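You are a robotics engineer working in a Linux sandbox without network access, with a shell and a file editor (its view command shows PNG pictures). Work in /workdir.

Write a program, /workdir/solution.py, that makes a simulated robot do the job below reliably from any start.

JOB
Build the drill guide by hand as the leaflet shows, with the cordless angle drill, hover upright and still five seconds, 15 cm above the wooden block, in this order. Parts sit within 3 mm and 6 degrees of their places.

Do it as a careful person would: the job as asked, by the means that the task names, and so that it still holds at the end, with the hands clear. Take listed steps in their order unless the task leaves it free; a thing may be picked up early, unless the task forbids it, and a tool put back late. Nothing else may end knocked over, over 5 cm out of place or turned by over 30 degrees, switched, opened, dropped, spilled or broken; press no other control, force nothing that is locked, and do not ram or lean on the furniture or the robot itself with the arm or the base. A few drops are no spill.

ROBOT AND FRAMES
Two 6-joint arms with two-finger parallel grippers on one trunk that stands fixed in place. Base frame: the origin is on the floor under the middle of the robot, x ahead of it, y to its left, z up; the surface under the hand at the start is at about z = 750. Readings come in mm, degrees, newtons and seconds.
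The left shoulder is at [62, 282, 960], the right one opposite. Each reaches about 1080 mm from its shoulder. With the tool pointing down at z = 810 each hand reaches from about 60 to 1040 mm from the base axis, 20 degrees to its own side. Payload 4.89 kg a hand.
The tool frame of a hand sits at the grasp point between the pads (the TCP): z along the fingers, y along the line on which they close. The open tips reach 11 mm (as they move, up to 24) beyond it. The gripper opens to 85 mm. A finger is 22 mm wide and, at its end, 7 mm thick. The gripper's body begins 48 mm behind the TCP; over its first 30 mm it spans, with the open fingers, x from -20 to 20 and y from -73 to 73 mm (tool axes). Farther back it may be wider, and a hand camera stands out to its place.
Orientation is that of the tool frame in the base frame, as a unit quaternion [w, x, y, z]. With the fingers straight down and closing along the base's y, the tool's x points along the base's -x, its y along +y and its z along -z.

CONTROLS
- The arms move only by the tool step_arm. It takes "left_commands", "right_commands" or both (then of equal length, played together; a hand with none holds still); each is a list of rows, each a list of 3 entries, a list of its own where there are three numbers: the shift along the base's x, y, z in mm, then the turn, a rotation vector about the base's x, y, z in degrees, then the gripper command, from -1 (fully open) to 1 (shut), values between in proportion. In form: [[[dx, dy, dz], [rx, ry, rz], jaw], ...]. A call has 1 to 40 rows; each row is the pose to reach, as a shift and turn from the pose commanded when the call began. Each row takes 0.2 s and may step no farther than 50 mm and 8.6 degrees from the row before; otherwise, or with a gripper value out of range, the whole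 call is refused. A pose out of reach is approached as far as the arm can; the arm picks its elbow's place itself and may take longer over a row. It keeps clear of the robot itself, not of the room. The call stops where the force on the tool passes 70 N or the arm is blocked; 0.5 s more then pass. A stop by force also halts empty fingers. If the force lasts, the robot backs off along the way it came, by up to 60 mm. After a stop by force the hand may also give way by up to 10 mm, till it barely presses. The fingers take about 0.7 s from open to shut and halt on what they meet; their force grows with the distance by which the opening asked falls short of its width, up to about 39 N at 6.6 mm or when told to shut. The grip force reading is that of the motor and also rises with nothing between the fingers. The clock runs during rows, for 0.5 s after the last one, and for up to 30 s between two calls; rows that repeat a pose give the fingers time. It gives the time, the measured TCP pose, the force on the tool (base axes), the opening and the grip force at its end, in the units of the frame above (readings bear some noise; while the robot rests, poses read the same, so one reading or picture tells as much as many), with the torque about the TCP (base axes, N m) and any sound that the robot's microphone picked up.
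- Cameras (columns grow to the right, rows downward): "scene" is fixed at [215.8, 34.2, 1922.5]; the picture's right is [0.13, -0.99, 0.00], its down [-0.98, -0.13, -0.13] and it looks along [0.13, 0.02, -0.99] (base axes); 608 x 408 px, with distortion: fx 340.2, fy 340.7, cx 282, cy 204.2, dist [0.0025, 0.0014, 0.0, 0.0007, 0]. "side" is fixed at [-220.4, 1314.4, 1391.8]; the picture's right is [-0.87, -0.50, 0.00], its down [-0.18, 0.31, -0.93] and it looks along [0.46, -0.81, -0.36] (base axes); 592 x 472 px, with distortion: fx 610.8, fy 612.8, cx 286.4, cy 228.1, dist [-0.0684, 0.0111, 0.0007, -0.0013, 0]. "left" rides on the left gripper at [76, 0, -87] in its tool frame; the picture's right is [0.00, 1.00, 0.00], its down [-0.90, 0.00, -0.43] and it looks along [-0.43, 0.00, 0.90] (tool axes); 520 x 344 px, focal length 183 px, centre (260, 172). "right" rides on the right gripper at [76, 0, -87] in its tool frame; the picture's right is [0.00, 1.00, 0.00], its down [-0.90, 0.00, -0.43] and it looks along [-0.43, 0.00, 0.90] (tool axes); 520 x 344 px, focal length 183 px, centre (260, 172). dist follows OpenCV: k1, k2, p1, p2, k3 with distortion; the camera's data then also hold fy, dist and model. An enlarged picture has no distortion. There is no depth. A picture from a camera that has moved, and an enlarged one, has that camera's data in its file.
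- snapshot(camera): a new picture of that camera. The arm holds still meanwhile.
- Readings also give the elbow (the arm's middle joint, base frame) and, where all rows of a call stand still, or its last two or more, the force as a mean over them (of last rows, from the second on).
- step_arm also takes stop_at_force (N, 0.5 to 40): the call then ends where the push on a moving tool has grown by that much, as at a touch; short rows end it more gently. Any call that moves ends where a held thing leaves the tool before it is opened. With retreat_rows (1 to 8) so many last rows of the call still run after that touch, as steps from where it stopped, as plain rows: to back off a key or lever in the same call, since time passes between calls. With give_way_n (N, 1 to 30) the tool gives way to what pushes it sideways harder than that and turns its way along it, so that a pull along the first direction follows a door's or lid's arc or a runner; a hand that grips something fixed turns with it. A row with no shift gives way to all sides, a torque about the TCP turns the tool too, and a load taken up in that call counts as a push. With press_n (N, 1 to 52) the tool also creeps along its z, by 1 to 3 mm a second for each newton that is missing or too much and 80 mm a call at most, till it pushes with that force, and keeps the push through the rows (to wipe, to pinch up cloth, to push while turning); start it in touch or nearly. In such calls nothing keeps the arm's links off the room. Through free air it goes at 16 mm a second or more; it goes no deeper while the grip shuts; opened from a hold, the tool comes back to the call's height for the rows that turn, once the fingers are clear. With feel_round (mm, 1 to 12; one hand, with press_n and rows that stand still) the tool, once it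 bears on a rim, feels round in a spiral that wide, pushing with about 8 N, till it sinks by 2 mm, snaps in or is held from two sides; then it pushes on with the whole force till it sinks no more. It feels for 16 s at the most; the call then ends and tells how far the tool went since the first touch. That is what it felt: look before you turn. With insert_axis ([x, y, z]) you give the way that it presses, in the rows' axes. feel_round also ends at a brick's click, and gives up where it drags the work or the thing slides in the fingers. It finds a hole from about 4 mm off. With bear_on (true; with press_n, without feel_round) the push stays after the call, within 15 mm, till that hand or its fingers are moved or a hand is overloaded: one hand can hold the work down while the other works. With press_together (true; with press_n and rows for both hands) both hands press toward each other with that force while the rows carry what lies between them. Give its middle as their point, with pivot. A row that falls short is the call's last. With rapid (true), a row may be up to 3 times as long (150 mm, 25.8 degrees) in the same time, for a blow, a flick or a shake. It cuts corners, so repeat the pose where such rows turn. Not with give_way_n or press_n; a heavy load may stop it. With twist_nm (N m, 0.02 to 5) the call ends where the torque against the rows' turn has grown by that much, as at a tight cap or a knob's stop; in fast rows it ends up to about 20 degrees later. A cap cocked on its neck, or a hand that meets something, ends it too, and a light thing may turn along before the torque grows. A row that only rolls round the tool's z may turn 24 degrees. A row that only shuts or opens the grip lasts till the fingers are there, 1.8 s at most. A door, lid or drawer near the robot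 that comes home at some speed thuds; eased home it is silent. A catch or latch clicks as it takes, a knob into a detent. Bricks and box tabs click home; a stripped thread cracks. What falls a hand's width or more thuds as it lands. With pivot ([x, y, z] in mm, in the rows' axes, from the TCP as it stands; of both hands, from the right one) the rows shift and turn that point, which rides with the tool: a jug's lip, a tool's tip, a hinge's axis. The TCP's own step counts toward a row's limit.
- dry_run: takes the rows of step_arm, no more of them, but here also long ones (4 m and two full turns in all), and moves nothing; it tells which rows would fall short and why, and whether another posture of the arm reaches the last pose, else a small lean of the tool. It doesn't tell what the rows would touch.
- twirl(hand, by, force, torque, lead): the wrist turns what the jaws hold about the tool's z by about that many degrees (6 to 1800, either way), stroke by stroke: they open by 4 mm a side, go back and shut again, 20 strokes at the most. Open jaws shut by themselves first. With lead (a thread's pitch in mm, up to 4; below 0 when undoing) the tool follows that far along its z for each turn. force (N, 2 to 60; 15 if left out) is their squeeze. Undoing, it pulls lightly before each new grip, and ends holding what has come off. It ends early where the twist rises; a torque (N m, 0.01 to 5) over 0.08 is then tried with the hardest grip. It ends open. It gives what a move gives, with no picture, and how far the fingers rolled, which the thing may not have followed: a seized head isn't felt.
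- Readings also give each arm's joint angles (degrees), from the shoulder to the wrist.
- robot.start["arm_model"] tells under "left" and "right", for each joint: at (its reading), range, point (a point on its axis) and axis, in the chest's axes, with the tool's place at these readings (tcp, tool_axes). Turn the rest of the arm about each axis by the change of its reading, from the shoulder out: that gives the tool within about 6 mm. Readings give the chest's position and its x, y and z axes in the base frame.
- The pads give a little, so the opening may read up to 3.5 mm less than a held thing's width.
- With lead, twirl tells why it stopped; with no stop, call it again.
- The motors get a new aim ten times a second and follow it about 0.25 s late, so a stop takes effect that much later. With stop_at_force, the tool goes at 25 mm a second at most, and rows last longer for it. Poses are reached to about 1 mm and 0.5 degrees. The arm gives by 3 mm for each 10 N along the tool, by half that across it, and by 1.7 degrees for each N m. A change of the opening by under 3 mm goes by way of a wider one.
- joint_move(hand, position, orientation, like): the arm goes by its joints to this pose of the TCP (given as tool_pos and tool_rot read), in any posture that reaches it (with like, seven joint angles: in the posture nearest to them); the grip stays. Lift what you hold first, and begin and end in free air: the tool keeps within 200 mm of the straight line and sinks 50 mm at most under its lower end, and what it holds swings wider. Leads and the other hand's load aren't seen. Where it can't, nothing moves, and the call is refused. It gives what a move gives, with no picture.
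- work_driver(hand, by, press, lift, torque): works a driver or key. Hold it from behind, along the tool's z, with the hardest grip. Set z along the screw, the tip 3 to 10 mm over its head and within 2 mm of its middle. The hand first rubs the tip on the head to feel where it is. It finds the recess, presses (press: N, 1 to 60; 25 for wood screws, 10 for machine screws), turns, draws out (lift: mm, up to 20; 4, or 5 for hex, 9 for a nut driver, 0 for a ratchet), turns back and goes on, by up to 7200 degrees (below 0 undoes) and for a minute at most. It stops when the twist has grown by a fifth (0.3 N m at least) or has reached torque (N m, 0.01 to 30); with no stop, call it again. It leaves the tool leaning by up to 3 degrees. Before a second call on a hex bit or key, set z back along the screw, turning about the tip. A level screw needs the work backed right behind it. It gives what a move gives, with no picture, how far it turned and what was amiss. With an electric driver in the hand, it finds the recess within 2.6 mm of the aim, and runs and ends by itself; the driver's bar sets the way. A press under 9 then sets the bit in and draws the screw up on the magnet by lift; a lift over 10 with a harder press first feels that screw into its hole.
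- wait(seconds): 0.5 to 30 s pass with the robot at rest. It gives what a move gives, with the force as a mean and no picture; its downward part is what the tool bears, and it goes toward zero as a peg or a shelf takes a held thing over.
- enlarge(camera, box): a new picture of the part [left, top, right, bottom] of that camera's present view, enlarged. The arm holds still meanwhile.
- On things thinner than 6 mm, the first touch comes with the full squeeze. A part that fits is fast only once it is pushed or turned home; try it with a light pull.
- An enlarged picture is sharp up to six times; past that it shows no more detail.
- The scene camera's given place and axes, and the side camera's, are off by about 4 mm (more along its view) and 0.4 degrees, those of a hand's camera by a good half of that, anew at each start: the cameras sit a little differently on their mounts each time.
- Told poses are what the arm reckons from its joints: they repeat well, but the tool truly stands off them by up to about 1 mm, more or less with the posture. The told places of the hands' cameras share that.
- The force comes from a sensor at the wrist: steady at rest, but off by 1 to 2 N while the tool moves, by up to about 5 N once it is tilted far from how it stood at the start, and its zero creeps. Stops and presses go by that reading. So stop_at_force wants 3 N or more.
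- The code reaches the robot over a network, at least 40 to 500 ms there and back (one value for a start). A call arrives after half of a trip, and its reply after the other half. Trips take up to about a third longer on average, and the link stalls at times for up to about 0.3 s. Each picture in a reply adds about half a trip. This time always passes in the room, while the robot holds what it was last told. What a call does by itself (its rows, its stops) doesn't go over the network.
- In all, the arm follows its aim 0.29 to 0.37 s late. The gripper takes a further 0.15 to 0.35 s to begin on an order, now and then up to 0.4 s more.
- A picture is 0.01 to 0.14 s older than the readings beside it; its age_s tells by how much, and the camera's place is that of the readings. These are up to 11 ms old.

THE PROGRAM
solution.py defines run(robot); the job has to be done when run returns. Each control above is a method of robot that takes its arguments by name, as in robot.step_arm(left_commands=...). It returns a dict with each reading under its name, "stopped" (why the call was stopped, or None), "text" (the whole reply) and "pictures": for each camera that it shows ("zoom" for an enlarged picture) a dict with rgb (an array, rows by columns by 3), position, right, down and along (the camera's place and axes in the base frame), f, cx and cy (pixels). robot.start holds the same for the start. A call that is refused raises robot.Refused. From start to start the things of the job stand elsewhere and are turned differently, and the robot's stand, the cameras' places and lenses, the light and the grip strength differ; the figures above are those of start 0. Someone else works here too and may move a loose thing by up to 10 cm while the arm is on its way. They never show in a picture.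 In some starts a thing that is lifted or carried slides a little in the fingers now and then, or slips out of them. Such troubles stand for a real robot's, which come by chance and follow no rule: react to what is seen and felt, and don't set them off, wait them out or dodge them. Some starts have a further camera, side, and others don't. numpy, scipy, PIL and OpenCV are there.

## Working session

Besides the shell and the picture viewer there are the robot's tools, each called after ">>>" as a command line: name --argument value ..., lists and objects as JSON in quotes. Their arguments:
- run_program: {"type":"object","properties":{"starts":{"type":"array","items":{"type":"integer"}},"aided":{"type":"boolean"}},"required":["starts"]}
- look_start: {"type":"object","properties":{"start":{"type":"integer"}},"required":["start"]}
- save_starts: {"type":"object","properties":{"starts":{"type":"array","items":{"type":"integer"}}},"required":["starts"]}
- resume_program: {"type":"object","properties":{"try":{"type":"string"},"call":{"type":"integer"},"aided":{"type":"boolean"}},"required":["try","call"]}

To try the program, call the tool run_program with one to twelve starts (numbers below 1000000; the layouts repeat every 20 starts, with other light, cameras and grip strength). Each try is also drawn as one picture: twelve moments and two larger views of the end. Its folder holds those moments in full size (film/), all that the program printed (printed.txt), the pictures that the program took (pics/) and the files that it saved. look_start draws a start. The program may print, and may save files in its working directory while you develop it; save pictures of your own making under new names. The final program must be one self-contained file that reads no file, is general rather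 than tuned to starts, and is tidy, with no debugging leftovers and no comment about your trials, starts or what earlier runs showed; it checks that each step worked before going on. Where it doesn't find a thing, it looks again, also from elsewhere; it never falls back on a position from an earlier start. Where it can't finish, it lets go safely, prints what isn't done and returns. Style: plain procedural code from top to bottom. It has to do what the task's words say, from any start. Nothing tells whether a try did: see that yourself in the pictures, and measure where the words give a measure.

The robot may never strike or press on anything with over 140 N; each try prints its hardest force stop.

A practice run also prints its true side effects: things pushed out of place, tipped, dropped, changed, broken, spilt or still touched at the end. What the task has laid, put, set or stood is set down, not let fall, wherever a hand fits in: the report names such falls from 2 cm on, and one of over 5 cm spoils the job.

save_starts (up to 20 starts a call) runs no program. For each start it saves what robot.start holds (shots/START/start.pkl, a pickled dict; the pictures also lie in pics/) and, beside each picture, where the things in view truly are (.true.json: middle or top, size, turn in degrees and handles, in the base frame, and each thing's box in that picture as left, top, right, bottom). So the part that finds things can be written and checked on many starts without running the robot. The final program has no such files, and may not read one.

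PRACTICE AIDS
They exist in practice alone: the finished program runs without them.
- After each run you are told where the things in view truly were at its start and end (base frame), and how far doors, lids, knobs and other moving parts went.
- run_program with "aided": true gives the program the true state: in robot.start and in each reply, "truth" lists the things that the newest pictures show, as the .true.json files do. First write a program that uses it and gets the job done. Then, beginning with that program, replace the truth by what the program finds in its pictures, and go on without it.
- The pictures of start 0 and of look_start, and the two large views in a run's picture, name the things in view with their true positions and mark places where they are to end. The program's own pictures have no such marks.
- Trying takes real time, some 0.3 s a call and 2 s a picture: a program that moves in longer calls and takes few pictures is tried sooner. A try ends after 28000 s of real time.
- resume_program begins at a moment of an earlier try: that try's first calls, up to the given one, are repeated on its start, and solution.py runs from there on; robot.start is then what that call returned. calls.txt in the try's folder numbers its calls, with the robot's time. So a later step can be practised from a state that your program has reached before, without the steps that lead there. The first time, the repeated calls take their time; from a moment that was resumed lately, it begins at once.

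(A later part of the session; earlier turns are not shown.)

```bash
cd /workdir && cat src/f_plan.py src/g_find.py
```

```text
# ---------------------------------------------------------------- keeping clear

def skin(solids, spacing):
    """Points spread over the surfaces of solids."""
    points = []
    for pose, half, is_round in solids:
        grid = np.array(list(itertools.product(*(np.linspace(-1, 1, int(np.ceil(2 * h / spacing)) + 1) for h in half))))
        grid = grid[np.abs(grid).max(1) > 0.999]
        if is_round:
            grid[:, :2] = unit(grid[:, :2]) * np.abs(grid[:, :2]).max(1, keepdims=True)
        points.append(carry(pose, grid * half))
    return np.concatenate(points)


def solids_of(thing):
    return placed(SHAPES[thing["kind"]]["solids"], thing["pose"])


def others(job, *left_out):
    """The solids of all known things but these and the one in the hand."""
    left_out += (job["held"],)
    return [s for thing in job["things"] if not any(thing is t for t in left_out) for s in solids_of(thing)]


def the(job, kind):
    return next(thing for thing in job["things"] if thing["kind"] == kind)


def rod_between(a, b, radius):
    along = unit(b - a)
    across = unit(np.cross(along, (0.3, 1, 0.1)))
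    at = pose_of(a, np.array([across, np.cross(along, across), along]).T)
    return rod(radius, -0.8 * radius, np.linalg.norm(b - a) + 0.8 * radius, at)


def other_hand(hand):
    return HANDS[1 - HANDS.index(hand)]


def surroundings(job, hand):
    """The work top, what may stand beside it, the robot's shelf with the arms' feet, and the other arm."""
    other = other_hand(hand)
    tool = parking_pose(job, other) if job.get("alone") else tool_pose(job, other)
    shoulder, elbow_out, elbow, _, knuckle, wrist = solve_arm(job["arm"][other], tool[None])[1][0]
    feet = [rod(85, -170, 85, pose_of(arm["foot"])) for arm in job["arm"].values()]
    return [box((-2000, 2000), (-2000, 2000), (0, job["sheet"])), *job["fence"],
            box((-300, 195), (-600, 600), (0, shoulder[2] - 150)), *feet, rod_between(shoulder, elbow_out, 95),
            rod_between(elbow, knuckle, 85), rod_between(wrist, tool[:3, 3], 100)]


def limb_balls(chain, along):
    """Middles and radii of balls that fill an arm's links, eight to a link, for a stack of postures."""
    shoulder, elbow_out, elbow, fore_end, knuckle, wrist = np.moveaxis(chain, 1, 0)
    limbs = [(shoulder, elbow_out), (elbow, fore_end), (fore_end + 0.15 * (fore_end - knuckle), knuckle),
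             (knuckle + 0.25 * (knuckle - wrist), wrist), (wrist - 25 * along, wrist + 60 * along)]
    return np.concatenate([np.linspace(a, b, 8) for a, b in limbs]), np.repeat((62, 50, 48, 46, 46), 8)[:, None]


def nearness(gap, soft):
    return np.where(gap < 0, np.inf, 2 * np.exp(-np.abs(gap) / soft))


def crowding(job, hand, poses, solids, width=None, load=None):
    """A cost for each tool pose: 0 in free air, more near things or joint limits, infinite where it can't be.

    load: points of a carried thing in the tool frame.
    """
    _, chain, play = solve_arm(job["arm"][hand], poses)
    balls, radii = limb_balls(chain, poses[:, :3, 2])
    cost = nearness(play - 4, 10)
    for point in ((85, 0, -100), (0, 0, -30)):
        cost += nearness((np.linalg.norm(balls - carry(poses, point), axis=-1) - radii)[:16].min(0) - 75, 8)
    solids, free = solids + surroundings(job, hand), np.isfinite(cost)
    cost[free] += nearness((distance_to(solids, balls[4:, free]) - radii[4:]).min(0) - 12, 15)
    fingers, links, body = hand_solids(opening(job, hand) if width is None else width)
    groups = [(skin(body, 20), 9, 12), (skin(links, 18), 4, 6), (skin(fingers, 7), 0.8, 2)]
    for points, least, soft in groups + ([] if load is None else [(load, 8, 10)]):
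        free = np.isfinite(cost)
        cost[free] += nearness(distance_to(solids, carry(poses[free], points)).min(1) - least, soft)
    return cost


def load_points(job):
    held = job["held"]
    return None if held is None else carry(held["grip"], skin(SHAPES[held["kind"]]["solids"], 15))


def route_poses(arm, start, goal, stops, step):
    """Poses along straight legs via the stops. The wrist turns joint by joint: with two stops, between them."""
    ends = solve_arm(arm, np.array([start, goal]))[0]
    places = np.array([start[:3, 3], *stops, goal[:3, 3]])
    turned = [[0, 1], [0, 0.5, 1], [0, 0, 1, 1]][len(stops)]
    rows = np.maximum(np.linalg.norm(np.diff(places, axis=0), axis=1) / step, 0.01)
    axes = Rotation.from_matrix([tool_axes(arm, angles) for angles in np.linspace(*ends, 21)])
    sweep = 20 * np.degrees((axes[1:] * axes[:-1].inv()).magnitude().max())
    marks = np.r_[0, np.cumsum(np.maximum(rows, np.diff(turned) * sweep / 7.5))]
    return np.array([pose_of([np.interp(mark, marks, column) for column in places.T],
                             tool_axes(arm, ends[0] + np.interp(mark, marks, turned) * (ends[1] - ends[0])))
                     for mark in marks[-1] * eased(marks[-1], 0, 1)])


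def find_route(job, hand, goal, step):
    """The shortest of a family of ways to the goal that keeps well clear of everything, or None."""
    start, solids, load = job["aim"][hand], others(job), load_points(job)
    a, b = start[:3, 3], goal[:3, 3]
    home = np.r_[job["arm"][hand]["foot"][:2] * (1, 0.6) + (380, 0), 0]
    routes = [[]]
    for height in job["sheet"] + np.array([150, 220, 300, 400, 480, 560]):
        over_a, over_b = np.r_[a[:2], max(height, a[2])], np.r_[b[:2], max(height, b[2])]
        routes += [[over_a, over_b], [(over_a + over_b) / 4 + (home + height * UP) / 2], [home + height * UP],
                   [over_a, home + height * UP], [home + height * UP, over_b]]
    lengths = [np.linalg.norm(np.diff([a, *stops, b], axis=0), axis=1).sum() / 300 for stops in routes]
    at_ends = crowding(job, hand, np.array([start, goal]), solids, load=load)
    best, lowest = None, np.inf
    for i in np.argsort(lengths):
        if lengths[i] >= lowest - 0.2:
            break
        poses = route_poses(job["arm"][hand], start, goal, routes[i], 20.0)
        cost = crowding(job, hand, poses, solids, load=load)
        from_start, from_goal = (np.linalg.norm(poses[:, :3, 3] - end, axis=1) for end in (a, b))
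        if np.isinf(at_ends[0]):
            cost[from_start < 30] = 0
        excused = np.minimum(at_ends, 8) @ np.exp(-np.array([from_start, from_goal]) / 40)
        total = lengths[i] + 2 * max((cost - excused).max(), 0)
        if total < lowest:
            best, lowest = routes[i], total
    return None if best is None else route_poses(job["arm"][hand], start, goal, best, step)


def travel(job, hand, goal):
    """Go to a pose round the known things. Returns whether the tool got there."""
    poses = find_route(job, hand, goal, 42.0 if job["held"] is None else 28.0)
    if poses is None: say(job, "   NO ROUTE", job["aim"][hand][:3, 3], goal[:3, 3])  #DEV
    return poses is not None and play_poses(job, hand, poses) is None


def upright_tool(place, yaw=0.0):
    return pose_of(place, turn((0, 0, yaw)) @ turn((0, 180, 0)))


def parking_pose(job, hand):
    return upright_tool((420, -SIDE[hand] * 520, job["sheet"] + 480))


def park(job, hand):
    goal = parking_pose(job, hand)
    return gap_between(tool_pose(job, hand), goal)[0] < 20 or travel(job, hand, goal)


def view_poses(job, hand, points, screens, distances):
    """Tool poses whose camera sees these points, the directions they are seen from, and a cost for each."""
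    mount, target = CAMERA_MOUNT, points.mean(0)
    leans = [np.eye(3)] + [turn(turn((0, 0, way)) @ (lean, 0, 0)) for lean in (20, 38) for way in range(0, 360, 45)]
    carries_bar = job["held"] is not None and job["held"]["kind"] == "bar"
    sights = [(-0.55, -0.3, 1), (0.55, -0.3, 1)] if carries_bar else [(0, -0.3, 1)]
    poses, cost = [], []
    for lean, yaw, distance, sight in itertools.product(leans, range(0, 360, 30), distances, sights):
        axes = lean @ upright_tool(target, yaw)[:3, :3]
        poses.append(pose_of(target - axes @ carry(mount, distance * unit(sight)), axes))
        cost.append(1.5 * np.log(distance / distances[0]))
    poses, (fingers, links, _) = np.array(poses), hand_solids(opening(job, hand))
    in_hand = [] if job["held"] is None else placed(SHAPES[job["held"]["kind"]]["solids"], job["held"]["grip"])
    eyes, in_tool = carry(poses, mount[:3, 3]), carry(np.linalg.inv(poses), points)
    pixels = project(dict(job["lens"][hand], pose=mount), in_tool)
    unseen = hidden(screens, points, eyes[:, None]) | hidden(fingers + links + in_hand, in_tool, mount[:3, 3])
    unseen |= ((pixels < 0) | (pixels > size_of(job["lens"][hand]))).any(-1)
    cost = np.array(cost) + 12 * unseen.mean(1) + 4 * crowding(job, hand, poses, others(job), load=load_points(job))
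    return poses, unit(eyes - target), cost


def joint_travel(job, hand, poses):
    angles = solve_arm(job["arm"][hand], np.concatenate([poses, [job["aim"][hand]]]))[0]
    return np.abs(angles[:-1] - angles[-1]).max(1)


def go_to_best(job, hand, poses, cost):
    """Travel to the cheapest of these poses that has a clear way to it. Returns its index, or None."""
    for i in np.argsort(cost)[:5]:
        if np.isfinite(cost[i]) and travel(job, hand, poses[i]):
            return i
    return None


def angle_to(directions, direction):
    return np.degrees(np.arccos(np.clip(directions @ direction, -1, 1)))


# ---------------------------------------------------------------- finding the things

CELL = 2.5
GROUND = np.dstack([*np.mgrid[100:1200:CELL, -700:700:CELL], np.zeros((440, 560))])  # a grid over the arms' reach
COLOURS = {  # lowest and highest brightness, redness and yellowness, as against the plywood's
    "red": ((-5, 0.3, -1), (5, 5, 1)),
    "gold": ((-1.4, -0.08, 0.12), (5, 0.5, 5)),
    "black": ((-5, -0.35, -0.55), (-0.4, 0.12, -0.05)),
    "steel": ((-0.8, -0.25, -0.35), (5, 0.1, -0.03)),
}


def agreement(view, blur):
    """Doubled edge directions of about unit length on clear edges, spread over blur pixels."""
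    key = ("agreement", round(blur, 1))
    if key not in view:
        field = cv2.GaussianBlur(edge_field(view), (0, 0), 1.0)
        view[key] = cv2.GaussianBlur(field[..., 1:3] / (field[..., :1] + 1.5), (0, 0), key[1])
    return view[key]


def slide_to_edges(shape, pose, views, reach, screens=(), step=1.0, plane=np.eye(3)[:2]):
    """The best shift of a pose within a plane, by how well its outline lies along edges; and that measure."""
    steps = np.arange(-reach, reach + step / 2, step)
    shifts = np.array(list(itertools.product(steps, steps))) @ plane
    merit = np.zeros(len(shifts))
    for view in views:
        samples = outline(shape, pose, view, screens)
        if len(samples) >= 8:
            samples = samples[::1 + len(samples) // 200]
            _, normals, weight = edge_normals(view, pose, samples)
            points = carry(pose, samples[:, :3])
            scale = view["f"] / np.linalg.norm(points.mean(0) - view["pose"][:3, 3])
            field = sample(agreement(view, max(round(0.4 * step * scale), 0.5)), project(view, points + shifts[:, None]))
            merit += (field * doubled(normals)).sum(-1) @ weight / weight.sum() / len(views)
    return shifted(pose, shifts[merit.argmax()]), merit.max()


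def least_score(kind):
    return {"post": 0.25, "drill": 0.3}.get(kind, 0.4)


def level_axis(pose):
    """The same pose of a lying part, spun so that its y axis is level."""
    y = unit(np.cross(UP, pose[:3, 2]))
    return pose_of(pose[:3, 3], np.array([np.cross(y, pose[:3, 2]), y, pose[:3, 2]]).T)


def is_lying(pose):
    return 45 < lean_of(pose) < 135


def refine(kind, guess, views, screens, slack):
    """Fit a loose thing, leaving it the freedom that it has where it rests."""
    shape = SHAPES[kind]
    if kind == "bar":
        return fit(shape, guess, views, (4, 4, 4, 8, 4, 3), 4 + slack, None, screens, slack)
    if "profile" not in shape:
        return fit(shape, guess, views, (4, 4, 0.1, 0.01, 0.01, 3), 3 + slack, None, screens, slack)
    if not is_lying(guess):
        return fit(shape, guess, views, (3, 3, 0.5, 0.1, 0.1, 0.01), 2 + slack, None, screens, slack)
    shoulder = guess @ pose_of(shape["seat"] * UP)
    pose, score = fit(shape, guess, views, (1, 3, 3, 6, 6, 0.01), 2.5 + slack, shoulder, screens, slack)
    return level_axis(pose), score


def best_fit(kind, guesses, views, screens, reach, slack):
    """Slide each guess onto the edges, refine the likeliest ones, and return the best pose with its score."""
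    slid = [slide_to_edges(SHAPES[kind], guess, views, reach, screens, reach / 8) for guess in guesses]
    slid.sort(key=lambda result: -result[1])
    fits = [refine(kind, pose, views, screens, slack) for pose, _ in slid[:4]]
    return max(fits, key=lambda result: result[1], default=(None, 0.0))


def seen_at(view, image, points):
    """What an image of a view shows at these points; not a number outside the picture."""
    pixels = project(view, points)
    inside = ((pixels > 0) & (pixels < size_of(view) - 1)).all(-1, keepdims=True)
    return np.where(inside, sample(image, pixels), np.nan)


def level_edges(views, height):
    """The doubled edge directions on which the views agree, on the ground grid at this height."""
    field = np.zeros((*GROUND.shape[:2], 2), np.float32)
    for view in views:
        dx, dy = np.gradient(seen_at(view, tones(view), GROUND + height * UP) * (1, 2, 2), axis=(0, 1))
        power = (dx * dx + dy * dy).sum(-1, keepdims=True) + 0.025 ** 2
        field += np.nan_to_num(np.dstack([(dx * dx - dy * dy).sum(-1), (2 * dx * dy).sum(-1)]) / power)
    return field - cv2.GaussianBlur(field, (0, 0), 5)


def match_top_face(shape, views, height):
    """The level pose at this height at which the top face of a box best matches the edges in the views."""
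    face = shape["edged"][0]
    middle = carry(face[0], face[1] * UP)
    samples = np.concatenate(box_outline(face, middle + 1000 * UP, CELL)) - np.r_[middle, 0, 0, 0]
    half = int(np.linalg.norm(face[1][:2]) / CELL) + 2
    field = cv2.GaussianBlur(level_edges(views, height + middle[2]), (0, 0), 0.5 + half / 100)
    matches = []
    for yaw in range(0, 180, 2):
        spin, kernel = turn((0, 0, yaw)).T, np.zeros((2 * half + 1, 2 * half + 1, 2), np.float32)
        cells = np.round(samples[:, :3] @ spin / CELL).astype(int) + half
        np.add.at(kernel, (cells[:, 0], cells[:, 1]), -doubled(samples[:, 3:] @ spin))
        merit = sum(cv2.filter2D(field[..., i], -1, kernel[..., i], borderType=cv2.BORDER_CONSTANT) for i in (0, 1))
        matches.append((merit.max(), *GROUND.reshape(-1, 3)[merit.argmax(), :2], height + middle[2], yaw))
    return [flat_pose(*max(matches)[1:]) @ flat_pose(0, 0, 0, flip) @ pose_of(-middle) for flip in (0, 180)]


def inside_sheet(job, points):
    """How far inside the rim of the plywood sheet these points are, seen from above."""
    return (SHEET_BODY[0][1][:2] - np.abs(carry(np.linalg.inv(job["plywood"]), points)[..., :2])).min(-1)


def fence_round(plywood):
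    """Room for whatever stands at the sheet's rim or beyond it, on the sides that face away from the robot."""
    sides = [plywood @ flat_pose(0, 0, 0, spin) @ pose_of((320, 0, 0)) for spin in range(0, 360, 90)]
    room = [box((-45, 35), (-320, 320), (0, 75)), box((35, 400), (-320, 320), (0, 255))]
    return [solid for side in sides if side[:2, 0] @ unit(plywood[:2, 3]) > -0.45 for solid in placed(room, side)]


def resting_places(job):
    """The ground grid, lifted onto the sheet, the board and the block."""
    places = GROUND + job["sheet"] * UP
    for solid in solids_of(the(job, "board")) + solids_of(the(job, "block")):
        top = corners([solid])[:, 2].max()
        places[distance_to([solid], GROUND + (top - 1) * UP) < 0, 2] = top
    return places


def colour_map(job, views, colour, points, screens):
    """How well the views agree that these points have the colour. Grey and black count only against the sheet."""
    (low, high), rows = COLOURS[colour], []
    for view in views:
        shade = seen_at(view, tones(view), points)
        shade -= np.nanmedian(shade[inside_sheet(job, points) > 40], axis=0)
        likeness = np.clip(np.minimum(shade - low, high - shade) / (0.25, 0.1, 0.07), 0, 1).prod(-1)
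        likely = np.flatnonzero(likeness > 0)
        if colour in ("steel", "black"):
            behind = ray_to_height(view, project(view, points[likely]), job["sheet"])
            likeness[likely[inside_sheet(job, behind) < 8]] = np.nan
        rows.append(likeness)
    likely = np.flatnonzero(np.nansum(rows, axis=0) > 0.2)
    for view, likeness in zip(views, rows):
        likeness[likely[hidden(screens + view["screens"], points[likely], view["pose"][:3, 3])]] = np.nan
    return (np.nansum(rows, axis=0) / (np.isfinite(rows).sum(0) + 0.7)) ** 2


def coloured_spots(job, views, colour, heights, size, screens):
    """Patches of this colour and size at these heights above their resting places, the likeliest first."""
    places = resting_places(job)
    inside = inside_sheet(job, places)
    layers = np.zeros((len(heights), *inside.shape))
    layers[:, inside > -60] = [colour_map(job, views, colour, places[inside > -60] + h * UP, screens) for h in heights]
    patches = ndimage.gaussian_filter(layers, (0, size / CELL / 4, size / CELL / 4)).max(0)
    merit, spots = patches * np.clip(inside / 100, 0.2, 1), []
    while len(spots) < 5 and merit.max() > 0.04:
        peak = np.unravel_index(merit.argmax(), merit.shape)
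        labels = ndimage.label(patches > 0.45 * patches[peak])[0]
        patch = places[labels == labels[peak], :2]
        (xx, xy), (_, yy) = np.cov(patch.T, ddof=0)
        spots.append({"peak": places[peak], "merit": merit[peak], "middle": patch.mean(0),
                      "yaw": np.degrees(np.arctan2(2 * xy, xx - yy)) / 2})
        merit[(labels == labels[peak]) | (np.linalg.norm(GROUND - GROUND[peak], axis=-1) < size)] = 0
    return spots


def overview(job):
    """Wide views of the work top from four places, which change from one survey to the next."""
    middle = np.r_[job["plywood"][:2, 3], job["sheet"]]
    ahead, aside = ((0, 0), (0, 0), (110, 90), (0, 0), (110, -90))[job["surveys"] % 5]
    job["surveys"] += 1
    area, views = middle + corners([box((-385, 385), (-400, 400), (0, 1))]), []
    job["tag"] = "wide"  #DEV
    for x, y, pitch in ((-250, 230, -15), (40 + ahead, 180, 7 + ahead / 10)):
        for hand in sorted(HANDS, key=lambda hand: hand != job["hand"]):
            tool = upright_tool(middle + (x, aside - SIDE[hand] * y, 530))
            tool[:3, :3] = turn((SIDE[hand] * 8, pitch, 0)) @ tool[:3, :3]
            if travel(job, hand, tool):
                views.append(look(job, hand, area))
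    require(len(views) >= 2, "the hands can't get over the work top")
    return views


def add_thing(job, kind, pose, score):
    say(job, "  found", kind, brief(pose), round(score, 2))  #DEV
    require(score > 0.15, "the %s wasn't found" % kind)
    job["things"] = [thing for thing in job["things"] if thing["kind"] != kind] + [{"kind": kind, "pose": pose}]


def find_block(job, views):
    """Its holes tell which way round it lies. Once they are filled, it is taken to have turned the lesser way."""
    guesses = match_top_face(SHAPES["block"], views, job["sheet"] + BLOCK_HEIGHT)
    if fitted_parts(job):
        before = the(job, "block")["pose"]
        pose = min(guesses, key=lambda guess: gap_between(guess, before)[1])
        if (np.array(gap_between(pose, before)) > (6, 3)).any():
            say(job, "  block moved", brief(pose), brief(before))  #DEV
            move_block(job, pose)
        return
    slid = max((slide_to_edges(BLOCK_HOLES, guess, views, 8) for guess in guesses), key=lambda result: result[1])[0]
    pose = fit(BLOCK_HOLES, slid, views, (4, 4, 0.1, 0.01, 0.01, 3), 4, slack=2.5)[0]
    add_thing(job, "block", pose, refine("block", pose, views, [], 2.5)[1])


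def find_large_things(job, views):
    job["plywood"] = match_top_face(SHAPES["sheet"], views, job["sheet"])[0]
    job["fence"] = fence_round(job["plywood"])
    find_block(job, views)
    add_thing(job, "board", *best_fit("board", match_top_face(SHAPES["board"], views, job["sheet"]), views, [], 8, 2.5))
    guesses = [flat_pose(*spot["middle"][:2], job["sheet"], yaw)
               for spot in coloured_spots(job, views, "black", (45,), 70, [])[:1] for yaw in range(0, 360, 8)]
    add_thing(job, "drill", *best_fit("drill", guesses, views, [], 32, 2.5))
    if not fitted_parts(job, "bar"):
        guesses = [flat_pose(*spot["middle"][:2], job["sheet"] + height, spot["yaw"]) @ pose_of(axes=turn((0, pitch, 0)) @ turn((roll, 0, 0)))
                   for spot in coloured_spots(job, views, "red", (15,), 30, [])[:1]
                   for height, pitch, roll in itertools.product((8, 15, 23), (-7, 0, 7), (-38, -20, 0, 20, 38))]
        add_thing(job, "bar", *best_fit("bar", guesses, views, [], 16, 2.5))


def stances(shape, place):
    """The ways in which a turned part can rest with its thick part over this place."""
    thick = pose_of(-(shape["seat"] + shape["head"]) / 2 * UP)
    lying = [pose_of(place + (shape["width"] / 2 + 0.5) * UP, turn((0, 0, yaw)) @ turn((0, shape["lies at"], 0))) @ thick
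             for yaw in range(0, 360, 10)]
    return [pose_of(place), pose_of(place + shape["length"] * UP, turn((0, 180, 0)))] + lying


def around(place):
    """The room that a turned part may take up at this resting place."""
    return place + corners([box((-45, 45), (-45, 45), (1, 20)), box((-18, 18), (-18, 18), (1, 78))])


def find_turned_parts(job, views, kind):
    """Pick out likely spots by colour, then tell by its outline whether a part is there and how it rests."""
    shape, wanted = SHAPES[kind], [step[0] for step in STEPS].count(kind)
    screens = [(pose, half + 3, is_round) for pose, half, is_round in others(job)]
    heights = shape["width"] / 2, (shape["seat"] + shape["head"]) / 2
    for spot in coloured_spots(job, views, shape["colour"], heights, shape["width"], screens):
        found = [thing for thing in job["things"] if thing["kind"] == kind]
        if len(found) < wanted and distance_to(others(job), spot["peak"] + np.outer(heights, UP)).min() > 3:
            job["tag"] = "spot " + kind  #DEV
            close = [look(job, hand, around(spot["peak"])) for hand in HANDS]
            pose, score = best_fit(kind, stances(shape, spot["peak"]), close, others(job), 10, 0.7)
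            say(job, "  spot", kind, spot["peak"], spot["merit"].round(2), brief(pose), round(score, 2))  #DEV
            if score > max(0.15, 0.04 / spot["merit"]) and distance_to(others(job), carry(pose, heights[1] * UP)) > 5:
                job["things"].append({"kind": kind, "pose": pose, "rests at": spot["peak"][2]})


def survey(job):
    """Find all that isn't fitted yet."""
    views = overview(job)
    find_large_things(job, views)
    job["things"] = [thing for thing in job["things"] if "slot" in thing or "profile" not in SHAPES[thing["kind"]]]
    for kind in ("black bushing", "gold bushing", "post"):
        find_turned_parts(job, views, kind)
```

```bash
cd /workdir && cat src/h_grip.py src/i_measure.py
```

```text
# ---------------------------------------------------------------- choosing a grip

def grip_pose(tip_place, axes, width):
    return pose_of(np.asarray(tip_place) - fingertip(width) * axes[:, 2], axes)


def turned_part_grips(shape, lying):
    """Grips on the thick part: tool pose in the part's frame, width held, gap a side before closing, cost."""
    grips, along = [], np.linspace(shape["seat"], shape["head"], 25)
    spins = (0, 180) if lying else range(0, 360, 15)
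    pitches = range(-90, 91, 15) if lying else (0, -15, 15, -30, 30, -45, 45, -65, 65)
    for spin, pitch, low, past in itertools.product(spins, pitches, (2.5, -3) if lying else (2.5,),
                                                    (6, 7.5, 9) if lying else (11,)):
        sine, cosine = np.sin(np.radians(pitch)), np.cos(np.radians(pitch))
        tip = (-np.sign(pitch) * (past - 11 * cosine), 0, shape["seat"] + low + 11 * abs(sine))
        tool = grip_pose(tip, turn((0, 180 + pitch, 0)), shape["width"])
        on_pad = carry(np.linalg.inv(tool), along[:, None] * UP)
        held = np.ptp(along) * np.mean((np.abs(on_pad[:, 0]) < 11) & (on_pad[:, 2] < fingertip(shape["width"])))
        cost = abs(pitch) / 30 + 0.3 * max(10 - held, 0) + 0.8 * (low < 0)
        if held > 4:
            grips += [(flat_pose(0, 0, 0, spin) @ tool, shape["width"], gap, cost + extra) for gap, extra in ((8, 0), (4, 1))]
    return grips


def bar_grips():
    grips = []
    for along, spin, pitch, roll, depth in itertools.product((0, -19, 19, -38, 38), (0, 180), (0, -20, 20),
                                                             (0, -8, 8), (12, 9.5, 7, 5)):
        axes = turn((roll, 0, 0)) @ turn((0, 0, spin)) @ turn((0, 180 + pitch, 0))
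        tool = grip_pose((along, 0, 7 - depth), axes, 36)
        cost = abs(along) / 25 + abs(pitch) / 15 + abs(roll) / 6 + (12 - depth) ** 2 / 14
        grips += [(tool, 36.0, gap, cost + extra) for gap, extra in ((7, 0), (3, 1))]
    return grips


def drill_grips():
    """Grips round the handle, well below the trigger: from behind or from either side."""
    grips = []
    for (spin, width), dip, flip in itertools.product(((0, 36.0), (90, 48.0), (-90, 48.0)), (0, 10, 20, 30), (0, 180)):
        axes = turn((0, 0, spin)) @ turn((0, 90 + dip, 0)) @ turn((0, 0, flip))
        tool = grip_pose(HANDLE[:3, 3] + 128 * UP + 19 * axes[:, 2], axes, width)
        grips.append((tool, width, 16, 1.0 * (spin != 0) + dip / 60))
    return grips


def grips_for(thing):
    if thing["kind"] == "drill":
        return drill_grips()
    if thing["kind"] == "bar":
        return bar_grips()
    return turned_part_grips(SHAPES[thing["kind"]], is_lying(thing["pose"]))


def spins_of(kind):
    """The turns about the vertical that leave a thing as good as the same."""
    return [flat_pose(0, 0, 0, spin) for spin in range(0, 360, 180 if kind == "bar" else 15)]


def cost_of_arriving(job, hand, thing, tools, width):
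    """The cost of letting go at each of these tool poses, come to from above and left along the fingers."""
    solids = others(job, thing)
    return (crowding(job, hand, tools, solids, width + 2 * RELEASE_GAP)
            + 0.3 * crowding(job, hand, pose_of(50 * UP) @ tools, solids, width)
            + 0.3 * crowding(job, hand, tools @ pose_of(-STAND_OFF * UP), solids, width + 2 * RELEASE_GAP))


def short_of_seat(thing, grip):
    """How far above its seat a part must be let go, if the pads reach below its shoulder."""
    shape = SHAPES[thing["kind"]]
    if "seat" not in shape:
        return 0.0
    pads = carry(np.linalg.inv(grip), corners(hand_solids(shape["width"])[0]))
    return max(shape["seat"] + 1.2 - pads[:, 2].min(), 0.0)


def choose_grip(job, hand, thing, goal):
    """The best grip with which this hand can both take the thing and bring it to the goal, or None."""
    tools, widths, gaps, cost = (np.array(column) for column in zip(*grips_for(thing)))
    solids = others(job) if thing["kind"] == "drill" else others(job, thing)
    for width, gap in set(zip(widths, gaps)):
        for share, back, up in ((1, 0, 0), (0.2, STAND_OFF / 3, 0), (0.3, STAND_OFF, 0), (0.3, 0, 40)):
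            group = (widths == width) & (gaps == gap) & np.isfinite(cost)
            poses = pose_of(up * UP) @ thing["pose"] @ tools[group] @ pose_of(-back * UP)
            cost[group] += share * crowding(job, hand, poses, others(job, thing) if up else solids, width + 2 * gap * (up == 0))
        group = (widths == width) & (gaps == gap) & np.isfinite(cost)
        cost[group] += 0.2 * crowding(job, hand, thing["pose"] @ tools[group], others(job, thing), width)
    best = None
    for i in np.argsort(cost)[:40]:
        if np.isinf(cost[i]) or (best is not None and cost[i] + 0.7 * best["arrival"] > best["cost"]):
            break
        raised = shifted(goal, short_of_seat(thing, np.linalg.inv(tools[i])) * UP)
        ends = np.array([raised @ spin @ tools[i] for spin in spins_of(thing["kind"])])
        arrival = cost_of_arriving(job, hand, thing, ends, widths[i]).min()
        if cost[i] + arrival < (np.inf if best is None else best["cost"]):
            best = {"tool": tools[i], "width": widths[i], "gap": gaps[i], "cost": cost[i] + arrival, "arrival": arrival}
    return best


def choose_hand(job, things, goal):
    """Which of these things to take, and with which hand. The hand already at work is preferred."""
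    options = []
    for thing, hand in itertools.product(things, HANDS):
        grip = choose_grip(dict(job, alone=True), hand, thing, goal)
        say(job, "   option", thing["kind"], thing["pose"][:3, 3], hand, grip and round(grip["cost"], 2))  #DEV
        if grip is not None:
            options.append((grip["cost"] + 1.0 * (hand != job["hand"]) + 0.8 * job["failed"].count((thing["kind"], hand)), thing, hand))
    require(options, "no hand can get at the " + things[0]["kind"])
    return min(options, key=lambda option: option[0])[1:]


# ---------------------------------------------------------------- measuring from close by

def hole_pixels(view, block):
    """The middles of the block's two holes in a view, or None where they aren't both clear."""
    single, pixels = dict(BLOCK_HOLES, holes=[(0, 0, 0, 6)]), []
    for *centre, _ in BLOCK_HOLES["holes"]:
        guess = slide_to_edges(single, block @ pose_of(centre), [view], 12)[0]
        pose, score = fit(single, guess, [view], (3, 3, 0.01, 0.01, 0.01, 0.01), 1.5, slack=0.001)
        if score < 0.6:
            return None
        pixels.append(project(view, pose[:3, 3]))
    return np.array(pixels)


def calibrate(job, hand):
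    """Find how the hand's camera truly sits, by viewing the block's holes from many sides."""
    block, holes = the(job, "block"), np.array(BLOCK_HOLES["holes"])[:, :3]
    area = carry(block["pose"], corners([box((-100, 100), (-22, 22), (0, 1))]))
    poses, _, cost = view_poses(job, hand, area, others(job, block), (210, 280, 380))
    roll = solve_arm(job["arm"][hand], poses)[0][:, 5]
    cost[np.abs(roll) > 125] = np.inf
    chosen, turns = [int(np.argmin(cost + np.abs(roll) / 100))], Rotation.from_matrix(poses[:, :3, :3])
    while len(chosen) < 7:
        novelty = np.min([np.degrees((turns * turns[i].inv()).magnitude()) / 2 + angle_to(poses[:, :3, 2], poses[i, :3, 2])
                          for i in chosen], axis=0)
        chosen.append(int(np.argmin(cost - novelty / 25)))
    sightings = []
    for i in sorted(chosen, key=lambda i: roll[i]):
        if travel(job, hand, poses[i]):
            view = look(job, hand, area)
            sightings.append((view, hole_pixels(view, block["pose"])))
    sightings = [(view, pixels) for view, pixels in sightings if pixels is not None]
    require(len(sightings) >= 5, "the block's holes aren't where they were seen")

    def misses(x):
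        fix, points = pose_of(x[:3], turn(x[3:6])), carry(flat_pose(*x[6:]), holes)
        each = [(project(dict(view, pose=view["told"] @ fix), points) - pixels) / view["f"] * 250 for view, pixels in sightings]
        return np.r_[np.ravel(each), 0.1 * x[:3] / 3, 0.1 * x[3:6] / 0.3]

    result = least_squares(misses, np.r_[np.zeros(6), block["pose"][:3, 3], yaw_of(block["pose"])])
    say(job, "cal", hand, len(sightings), result.x, np.abs(result.fun).max().round(2), result.fun.std().round(2))  #DEV
    require(np.abs(result.fun).max() < 0.9, "the views of the block's holes disagree")
    job["fix"][hand] = pose_of(result.x[:3], turn(result.x[3:6]))
    job["levels"][hand] = result.x[8] - BLOCK_HEIGHT
    set_level(job, job["levels"][hand])
    block["pose"] = flat_pose(*result.x[6:])


def set_level(job, level):
    """Take the work top to be at this height, with all that stands on it."""
    for thing in job["things"]:
        thing["pose"] = shifted(thing["pose"], (level - job["sheet"]) * UP)
    job["sheet"] = level


def use_hand(job, hand):
    require(park(job, other_hand(hand)), "the other hand can't get out of the way")
    job["hand"] = hand
    set_level(job, job["levels"].get(hand, job["sheet"]))


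def close_views(job, hand, points, area, screens, count, distances, slant):
    """Pictures of an area from different sides, about slant degrees off the vertical, with these points in sight."""
    poses, directions, cost = view_poses(job, hand, points, screens, distances)
    cost += (np.abs(angle_to(directions, UP) - slant) / 15) ** 2
    views = []
    for _ in range(count):
        i = go_to_best(job, hand, poses, cost + joint_travel(job, hand, poses) / 90)
        require(i is not None, "there is no clear way to look from close by")
        views.append(look(job, hand, area))
        cost += 4 * np.clip(1 - angle_to(directions, directions[i]) / 45, 0, 1)
    return views


def measure_loose(job, hand, thing):
    """Pin down a loose thing's pose from two close views."""
    kind, shape, screens = thing["kind"], SHAPES[thing["kind"]], others(job, thing)
    if "profile" in shape:
        place = np.r_[carry(thing["pose"], (shape["seat"] + shape["head"]) / 2 * UP)[:2], thing["rests at"]]
        points, guesses, distances = skin(solids_of(thing), 20), stances(shape, place), (170, 230, 320, 430)
        area = around(place)
    else:
        area = points = corners(solids_of(thing), 6)
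        points[:, 2] = np.maximum(points[:, 2], thing["pose"][2, 3] + 1)
        slides = (-PITCH, 0, PITCH) if kind == "bar" else (0,)
        guesses = [thing["pose"] @ pose_of((slide, 0, 0)) for slide in slides]
        distances = (220, 280, 380) if kind == "bar" else (380, 450, 520)
    job["tag"] = "loose " + kind  #DEV
    views = close_views(job, hand, points, area, screens, 2, distances, 30)
    pose, score = best_fit(kind, guesses, views, screens, 8, 0.4)
    say(job, "loose", kind, brief(pose), round(score, 2), "was", brief(thing["pose"]))  #DEV
    require(score > least_score(kind), "the %s isn't where it was seen" % kind)
    thing["pose"] = pose


def fitted_parts(job, kind=None):
    return [thing for thing in job["things"] if "slot" in thing and kind in (None, thing["kind"])]


def move_block(job, pose):
    """The block is at this pose, with what has been built on it."""
    block = the(job, "block")
    for thing in fitted_parts(job):
        thing["pose"] = pose @ np.linalg.inv(block["pose"]) @ thing["pose"]
    block["pose"] = pose


def seat_pose(job, kind, slot):
    """Where a part belongs. The slot counts hole pitches from the middle of the guide."""
    block = the(job, "block")["pose"]
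    if kind == "post":
        return block @ pose_of((slot * PITCH, 0, -SHAPES["post"]["seat"]))
    if kind == "bar":
        a, b = (post["pose"][:2, 3] for post in sorted(fitted_parts(job, "post"), key=lambda post: post["slot"]))
        return flat_pose(*(a + b) / 2, block[2, 3] + 27, np.degrees(np.arctan2(*(b - a)[::-1])))
    bar = fitted_parts(job, "bar")[0]["pose"]
    along = np.sign(bar[:3, 0] @ block[:3, 0]) * slot * PITCH
    return flat_pose(*carry(bar, (along, 0, 7))[:2], block[2, 3] + 34 - SHAPES[kind]["seat"], yaw_of(block))


def fit_on_block(job, thing, views, search):
    """Fit the block's open holes, or a part that sits on it, holding it level at its height."""
    shape = BLOCK_HOLES if thing["kind"] == "block" else SHAPES[thing["kind"]]
    held = [] if job["held"] is None else placed(SHAPES[job["held"]["kind"]]["solids"], views[-1]["tool"] @ job["held"]["grip"])
    screens = others(job, thing) + held
    guess = slide_to_edges(shape, thing["pose"], views, search, screens)[0]
    return fit(shape, guess, views, (2, 2, 0.15, 0.15, 0.15, 1), 2, screens=screens, slack=0.1)


def measure_seat(job, hand, kind):
    """Look again at what the part in the hand goes into or onto."""
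    bearers = [the(job, "block")] if kind == "post" else fitted_parts(job, "post" if kind == "bar" else "bar")
    height = {"post": 1, "bar": 22}.get(kind, 35)
    points = carry(the(job, "block")["pose"], skin([box((-98, 98), (-20, 20), (height, height + 24 * (kind == "bar") + 1))], 25))
    job["tag"] = "seat " + kind  #DEV
    views = close_views(job, hand, points, points, others(job, *fitted_parts(job)), 1, (200, 250, 330, 420), 25 if kind == "bar" else 15)
    for thing in bearers:
        pose, score = fit_on_block(job, thing, views, 6)
        say(job, "seat", thing["kind"], brief(pose), round(score, 2), "was", brief(thing["pose"]))  #DEV
        require(score > least_score(thing["kind"]), "the %s isn't where it was" % thing["kind"])
        if thing["kind"] == "block":
            move_block(job, pose)
        thing["pose"] = pose


def measure_held(job, hand):
    """See how the thing sits between the pads now; it may have slid or swung."""
    thing = job["held"]
    shape = SHAPES[thing["kind"]]
    require(still_held(job, hand), "the %s slipped out" % thing["kind"])
    job["tag"] = "held " + thing["kind"]  #DEV
    view = look(job, hand, corners(placed(shape["solids"], tool_pose(job, hand) @ thing["grip"]), 8))
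    tool = view["tool"]
    pads = tool @ pose_of((fingertip(thing["width"]) - 8) * UP)
    kept, kept_score = fit(shape, tool @ thing["grip"], [view], (0.5, 0.7, 0.4, 0.7, 1.5, 0.7), 2, pads, slack=0.01)
    swung = [slide_to_edges(shape, nudged(kept, pads, (0, 0, 0, 0, swing, 0)), [view], 10, plane=tool[:3, ::2].T)
             for swing in range(-24, 25, 4)]
    start = max(swung, key=lambda result: result[1])[0]
    free, free_score = max((fit(shape, guess, [view], (4, 0.7, 4, 0.7, 8, 0.7), 3, pads, slack=0.01)
                            for guess in (kept, start)), key=lambda result: result[1])
    say(job, "held", thing["kind"], "kept", delta(tool, kept, thing["grip"]), round(kept_score, 2), "free", delta(tool, free, thing["grip"]), round(free_score, 2))  #DEV
    thing["grip"] = np.linalg.inv(tool) @ (free if free_score > kept_score + 0.06 else kept)


def still_held(job, hand):
    return abs(opening(job, hand) - job["held"]["width"]) < 5


def sits_in_place(job, thing, views):
    pose, score = fit(SHAPES[thing["kind"]], thing["pose"], views, (1.5, 1.5, 1, 1, 1, 0.5), 2.5, screens=others(job, thing))
    distance, angle = gap_between(pose, thing["pose"])
    say(job, "sits", thing["kind"], pose[:3, 3] - thing["pose"][:3, 3], round(angle, 1), round(score, 2))  #DEV
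    return score > 0.6 * least_score(thing["kind"]) and distance < 3 and angle < 6


def inspect_guide(job):
    """Look the guide over from two sides. Parts that aren't in their places count as loose again."""
    points = np.concatenate([skin(solids_of(thing), 20) for thing in fitted_parts(job)])
    points = points[points[:, 2] > the(job, "block")["pose"][2, 3] + 1]
    job["tag"] = "inspect"  #DEV
    views = close_views(job, job["hand"], points, points.mean(0) + 1.2 * (points - points.mean(0)),
                        others(job, *fitted_parts(job)), 2, (220, 280, 360), 40)
    amiss = [thing for thing in fitted_parts(job) if not sits_in_place(job, thing, views)]
    for thing in amiss:
        thing["doubts"] = thing.get("doubts", 0) + 1
        if thing["doubts"] > 1:
            del thing["slot"]
    require(not amiss, "not in its place: " + ", ".join(thing["kind"] for thing in amiss))
```

```bash
cd /workdir && cat src/j_job.py src/z_dev.py
```

```text
# ---------------------------------------------------------------- the steps of the job

def take(job, hand, thing, goal):
    """Grip a measured thing and lift it clear."""
    grip = choose_grip(job, hand, thing, goal)
    require(grip is not None, "there is no room to grip the " + thing["kind"])
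    tool = thing["pose"] @ grip["tool"]
    say(job, "take", thing["kind"], hand, "tool z", tool[:3, 2], "in part", grip["tool"][:3, 3], grip["tool"][:3, 2], "gap", grip["gap"], "cost", round(grip["cost"], 2))  #DEV
    set_fingers(job, hand, grip["width"] + 2 * grip["gap"])
    require(travel(job, hand, tool @ pose_of(-STAND_OFF * UP)), "there is no clear way to the " + thing["kind"])
    job["tag"] = "pre " + thing["kind"]  #DEV
    view = look(job, hand, corners(solids_of(thing), 6))
    pose, score = fit(SHAPES[thing["kind"]], thing["pose"], [view], (0.5, 0.5, 0.5, 0.3, 0.3, 0.3), 2, screens=others(job, thing), slack=0.2)
    say(job, "pre", brief(pose), round(score, 2))  #DEV
    require(score > 0.7 * least_score(thing["kind"]) or thing["kind"] == "drill", "the %s has been moved" % thing["kind"])
    if move_straight(job, hand, tool, 8, stop_at_force=8):
        back_off(job, hand)
        require(False, "the fingers met something on the way to the " + thing["kind"])
    width = set_fingers(job, hand, *np.arange(grip["width"] + 2 * grip["gap"] - 4, grip["width"] - 9, -4), 0)
    say(job, "   width", width, job["now"][hand + "_gripper_force"], job["now"][hand + "_force"])  #DEV
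    if abs(width + 1.5 - grip["width"]) > (7 if thing["kind"] == "drill" else 4):
        set_fingers(job, hand, grip["width"] + 2 * grip["gap"])
        back_off(job, hand)
        require(False, "the fingers missed the " + thing["kind"])
    thing.update(grip=np.linalg.inv(tool_pose(job, hand)) @ thing["pose"], width=width)
    job["held"] = thing
    measure_held(job, hand)
    move_straight(job, hand, shifted(job["aim"][hand], 45 * UP), 10)
    require(still_held(job, hand), "the %s slipped out" % thing["kind"])


def back_off(job, hand):
    move_straight(job, hand, job["aim"][hand] @ pose_of(-STAND_OFF * UP), 14)


def let_go(job, hand):
    thing = job["held"]
    thing["pose"] = tool_pose(job, hand) @ thing["grip"]
    gap = 16 if thing["kind"] == "drill" else RELEASE_GAP
    set_fingers(job, hand, thing["width"] - 2, thing["width"] + 4, thing["width"] + 1.5 + 2 * gap)
    job["held"] = None
    back_off(job, hand)


def tool_for(job, hand, goal, near=None):
    """The tool pose that has the held thing at the goal, or at a turn of it that is as good."""
    thing = job["held"]
    tools = np.array([goal @ spin @ np.linalg.inv(thing["grip"]) for spin in spins_of(thing["kind"])])
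    if near is not None:
        return min(tools, key=lambda tool: gap_between(tool, near)[1])
    raised = pose_of(short_of_seat(thing, thing["grip"]) * UP) @ tools
    cost = cost_of_arriving(job, hand, thing, raised, thing["width"]) + joint_travel(job, hand, tools) / 200
    require(np.isfinite(cost.min()), "the %s can't be brought to its place in this grip" % thing["kind"])
    return tools[cost.argmin()]


def lower_to_touch(job, hand, tool, force):
    """Go down to this pose and a little beyond, till the held thing bears on something. Returns whether it does."""
    before = job["now"][hand + "_force"][2]
    stopped = move_straight(job, hand, shifted(tool, -3 * UP), 4, stop_at_force=force)
    say(job, "   down: miss", tool_pose(job, hand)[:3, 3] - tool[:3, 3], job["now"][hand + "_force"], "before", before)  #DEV
    return bool(stopped) or job["now"][hand + "_force"][2] - before > 2.5


def feel_for_hole(job, hand):
    reply = note(job, job["robot"].step_arm(**{hand + "_commands": [[[0, 0, 0], [0, 0, 0], 1.0]] * 3},
                                            press_n=8, feel_round=4, insert_axis=[0, 0, -1]))
    say(job, "   feel:", reply["stopped"], reply["text"][:300].replace("\n", " | "))  #DEV
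    job["aim"][hand] = tool_pose(job, hand)


def insert(job, hand, thing, slot):
    kind = thing["kind"]
    depth = 24.0 if kind == "bar" else SHAPES[kind]["seat"]
    measure_held(job, hand)
    measure_seat(job, hand, kind)
    seat = seat_pose(job, kind, slot)
    tool = tool_for(job, hand, seat)
    require(travel(job, hand, shifted(tool, (depth + 22) * UP)), "the %s didn't get to the guide" % kind)
    for attempt in range(4):
        measure_held(job, hand)
        tool = tool_for(job, hand, seat, tool)
        move_straight(job, hand, shifted(tool, (depth + 4) * UP), 8)
        say(job, "   above: miss", tool_pose(job, hand)[:3, 3] - tool[:3, 3] - (depth + 4) * UP, "short", round(short_of_seat(thing, thing["grip"]), 1))  #DEV
        end = shifted(tool, short_of_seat(thing, thing["grip"]) * UP)
        require(lower_to_touch(job, hand, end, 10), "nothing was felt under the " + kind)
        if attempt and tool_pose(job, hand)[2, 3] - end[2, 3] > 2:
            feel_for_hole(job, hand)
        if tool_pose(job, hand)[2, 3] - end[2, 3] < 2:
            break
        move_straight(job, hand, shifted(job["aim"][hand], (tool[2, 3] + depth + 15 - job["aim"][hand][2, 3]) * UP), 6)
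    else:
        require(False, "the %s doesn't go in" % kind)
    let_go(job, hand)
    thing.update(pose=seat, slot=slot)
    job["tag"] = "after " + kind  #DEV
    if not sits_in_place(job, thing, [look(job, hand, corners(solids_of(thing), 8))]):
        inspect_guide(job)


def fetch(job, things, goal):
    """Take one of these things with the hand that can best bring it to the goal."""
    thing, hand = choose_hand(job, things, goal)
    job["failed"].append((thing["kind"], hand))
    use_hand(job, hand)
    measure_loose(job, hand, thing)
    take(job, hand, thing, goal)
    return thing, hand


def fit_part(job, kind, slot):
    loose = [thing for thing in job["things"] if thing["kind"] == kind and "slot" not in thing]
    require(loose, "no loose %s was found" % kind)
    thing, hand = fetch(job, loose, seat_pose(job, kind, slot))
    insert(job, hand, thing, slot)
    job.update(failed=[], hovered=False)


def put_back(job, hand):
    """Set the held thing down where it was taken from or, with no way there, straight below."""
    thing = job["held"]
    tool = thing["pose"] @ np.linalg.inv(thing["grip"])
    if not travel(job, hand, shifted(tool, 45 * UP)):
        lowest = carry(job["aim"][hand], load_points(job))[:, 2].min()
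        tool = shifted(job["aim"][hand], (job["sheet"] - lowest) * UP)
    if still_held(job, hand):
        lower_to_touch(job, hand, shifted(tool, -8 * UP), 8)
        let_go(job, hand)


def hover_pose(job):
    middle = carry(the(job, "block")["pose"], BLOCK_BODY[0][0][:3, 3])
    return flat_pose(*middle[:2], job["sheet"] + BLOCK_HEIGHT + HOVER_HEIGHT, yaw_of(the(job, "drill")["pose"]))


def hover_drill(job):
    drill, hand = fetch(job, [the(job, "drill")], hover_pose(job))
    say(job, "   force", job["now"][hand + "_force"], job["now"][hand + "_torque"], tool_pose(job, hand)[:3, 3] - (drill["pose"] @ np.linalg.inv(drill["grip"]))[:3, 3])  #DEV
    measure_held(job, hand)
    tool = tool_for(job, hand, hover_pose(job))
    require(travel(job, hand, tool), "the drill didn't get over the block")
    say(job, "   hover", brief(tool_pose(job, hand) @ drill["grip"]), tool_pose(job, hand)[:3, 3] - tool[:3, 3], job["now"][hand + "_force"], opening(job, hand))  #DEV
    show_truth(job, ("angle drill", "trigger", "switch", "battery", "block"))  #DEV
    note(job, job["robot"].wait(seconds=7))
    measure_held(job, hand)
    job["hovered"] = True
    put_back(job, hand)


def steps_left(job):
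    done = [(thing["kind"], thing["slot"]) for thing in fitted_parts(job)]
    return [step for step in STEPS if step not in done]


def carry_on(job):
    """Look at how things stand, and do what is left of the job."""
    if len(job["levels"]) < len(HANDS):
        find_large_things(job, overview(job))
    for hand in HANDS:
        if hand not in job["levels"]:
            use_hand(job, hand)
            job["tag"] = "cal"  #DEV
            calibrate(job, hand)
    survey(job)
    show_truth(job, ("post", "guide bar", "bushing", "block", "angle drill"))  #DEV
    for kind, slot in steps_left(job):
        fit_part(job, kind, slot)
    inspect_guide(job)
    if not job["hovered"]:
        hover_drill(job)


def free_hand(job):
    """After a mishap: rise clear, and put back what is still held."""
    hand = job["hand"]
    if job["aim"][hand][2, 3] < job["sheet"] + 200:
        move_straight(job, hand, shifted(job["aim"][hand], 50 * UP), 10, stop_at_force=15)
    if job["held"] is not None and still_held(job, hand):
        put_back(job, hand)
    job["held"] = None
    set_fingers(job, hand, FULL_OPENING)


def run(robot):
    job = new_job(robot)
    try:  #DEV
        work(job)  #DEV
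    finally:  #DEV
        save_log(job)  #DEV
def work(job, robot=None):  #DEV
    robot = job["robot"]  #DEV
    for _ in range(ATTEMPTS):
        try:
            carry_on(job)
            break
        except (RuntimeError, robot.Refused) as trouble:
            print("Trouble:", trouble)
            say(job, "TROUBLE", trouble)  #DEV
            free_hand(job)
    else:
        print("Not done:", ", ".join(["fit the " + kind for kind, _ in steps_left(job)] + ["hover the drill"]))
    for hand in HANDS:
        park(job, hand)




import pickle, copy, time  #DEV
np.set_printoptions(suppress=True, precision=2, linewidth=200)
def say(job, *a):
    job.setdefault("lines", job["now"].setdefault("lines", [])).append("%5.0f #%d " % (job["now"].get("time", 0), len(job["log"]) - 1) + " ".join(str(x) for x in a))
def brief(p):
    if p is None: return "None"
    return "(%.1f %.1f %.1f y%.1f l%.1f)" % (*p[:3, 3], yaw_of(p) if lean_of(p) < 60 else np.degrees(np.arctan2(p[1, 2], p[0, 2])), lean_of(p))
def delta(tool, pose, grip):
    g = np.linalg.inv(tool) @ pose
    return np.r_[g[:3, 3] - grip[:3, 3], turn_vector(g[:3, :3] @ grip[:3, :3].T)].round(1)
def log_view(job, view):
    job["log"].append(dict(view, tag=job.get("tag"), things=copy.deepcopy(job["things"]), held=copy.deepcopy(job["held"]), truth=job.get("truth"), sheet=job["sheet"], opening=opening(job, view["hand"])))
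def show_truth(job, names):
    if not job["robot"].start.get("truth"): return
    T = {}
    for cam in ("scene", "left", "right"):
        for t in job["robot"].snapshot(camera=cam).get("truth") or []:
            T[(t["name"], tuple(t["centre"]))] = t
    for t in T.values():
        if any(n in t["name"] for n in names) and "leaflet" not in t["name"]: say(job, "      true", t["name"], t["centre"], t.get("yaw"), t.get("tilt"), t.get("foot_top_z"), t.get("now", ""))
def save_log(job):
    open("log.txt", "w").write("\n".join(job["now"].get("lines", [])) + "\n")
    pickle.dump({k: job.get(k) for k in ("log", "lens", "arm", "first_truth", "things", "levels")}, open("log.pkl", "wb"))
def from_truth(T):
    out = []
    for t in T:
        n, c = t["name"], np.array(t["centre"], float)
        kind = {"guide post": "post", "black drill bushing": "black bushing", "gold drill bushing": "gold bushing", "guide bar": "bar", "wooden block": "block", "guide parts board": "board", "cordless angle drill": "drill"}.get(n)
        if kind is None: continue
        if kind == "block": p = flat_pose(c[0], c[1], 851, t["yaw"] - 90) @ pose_of((18.3, 11, 0))
        elif kind == "board": p = flat_pose(c[0], c[1], 762, t["yaw"])
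        elif kind == "drill": p = flat_pose(c[0], c[1], 762, t["yaw"]) @ pose_of((2.5, 0, 0))
        elif kind == "bar": p = flat_pose(*c, t["yaw"])
        else: p = pose_of(c) @ pose_of((0, 0, -SHAPES[kind]["length"] / 2))
        out.append({"kind": kind, "pose": p, "misses": [], "t": t})
    return out
```

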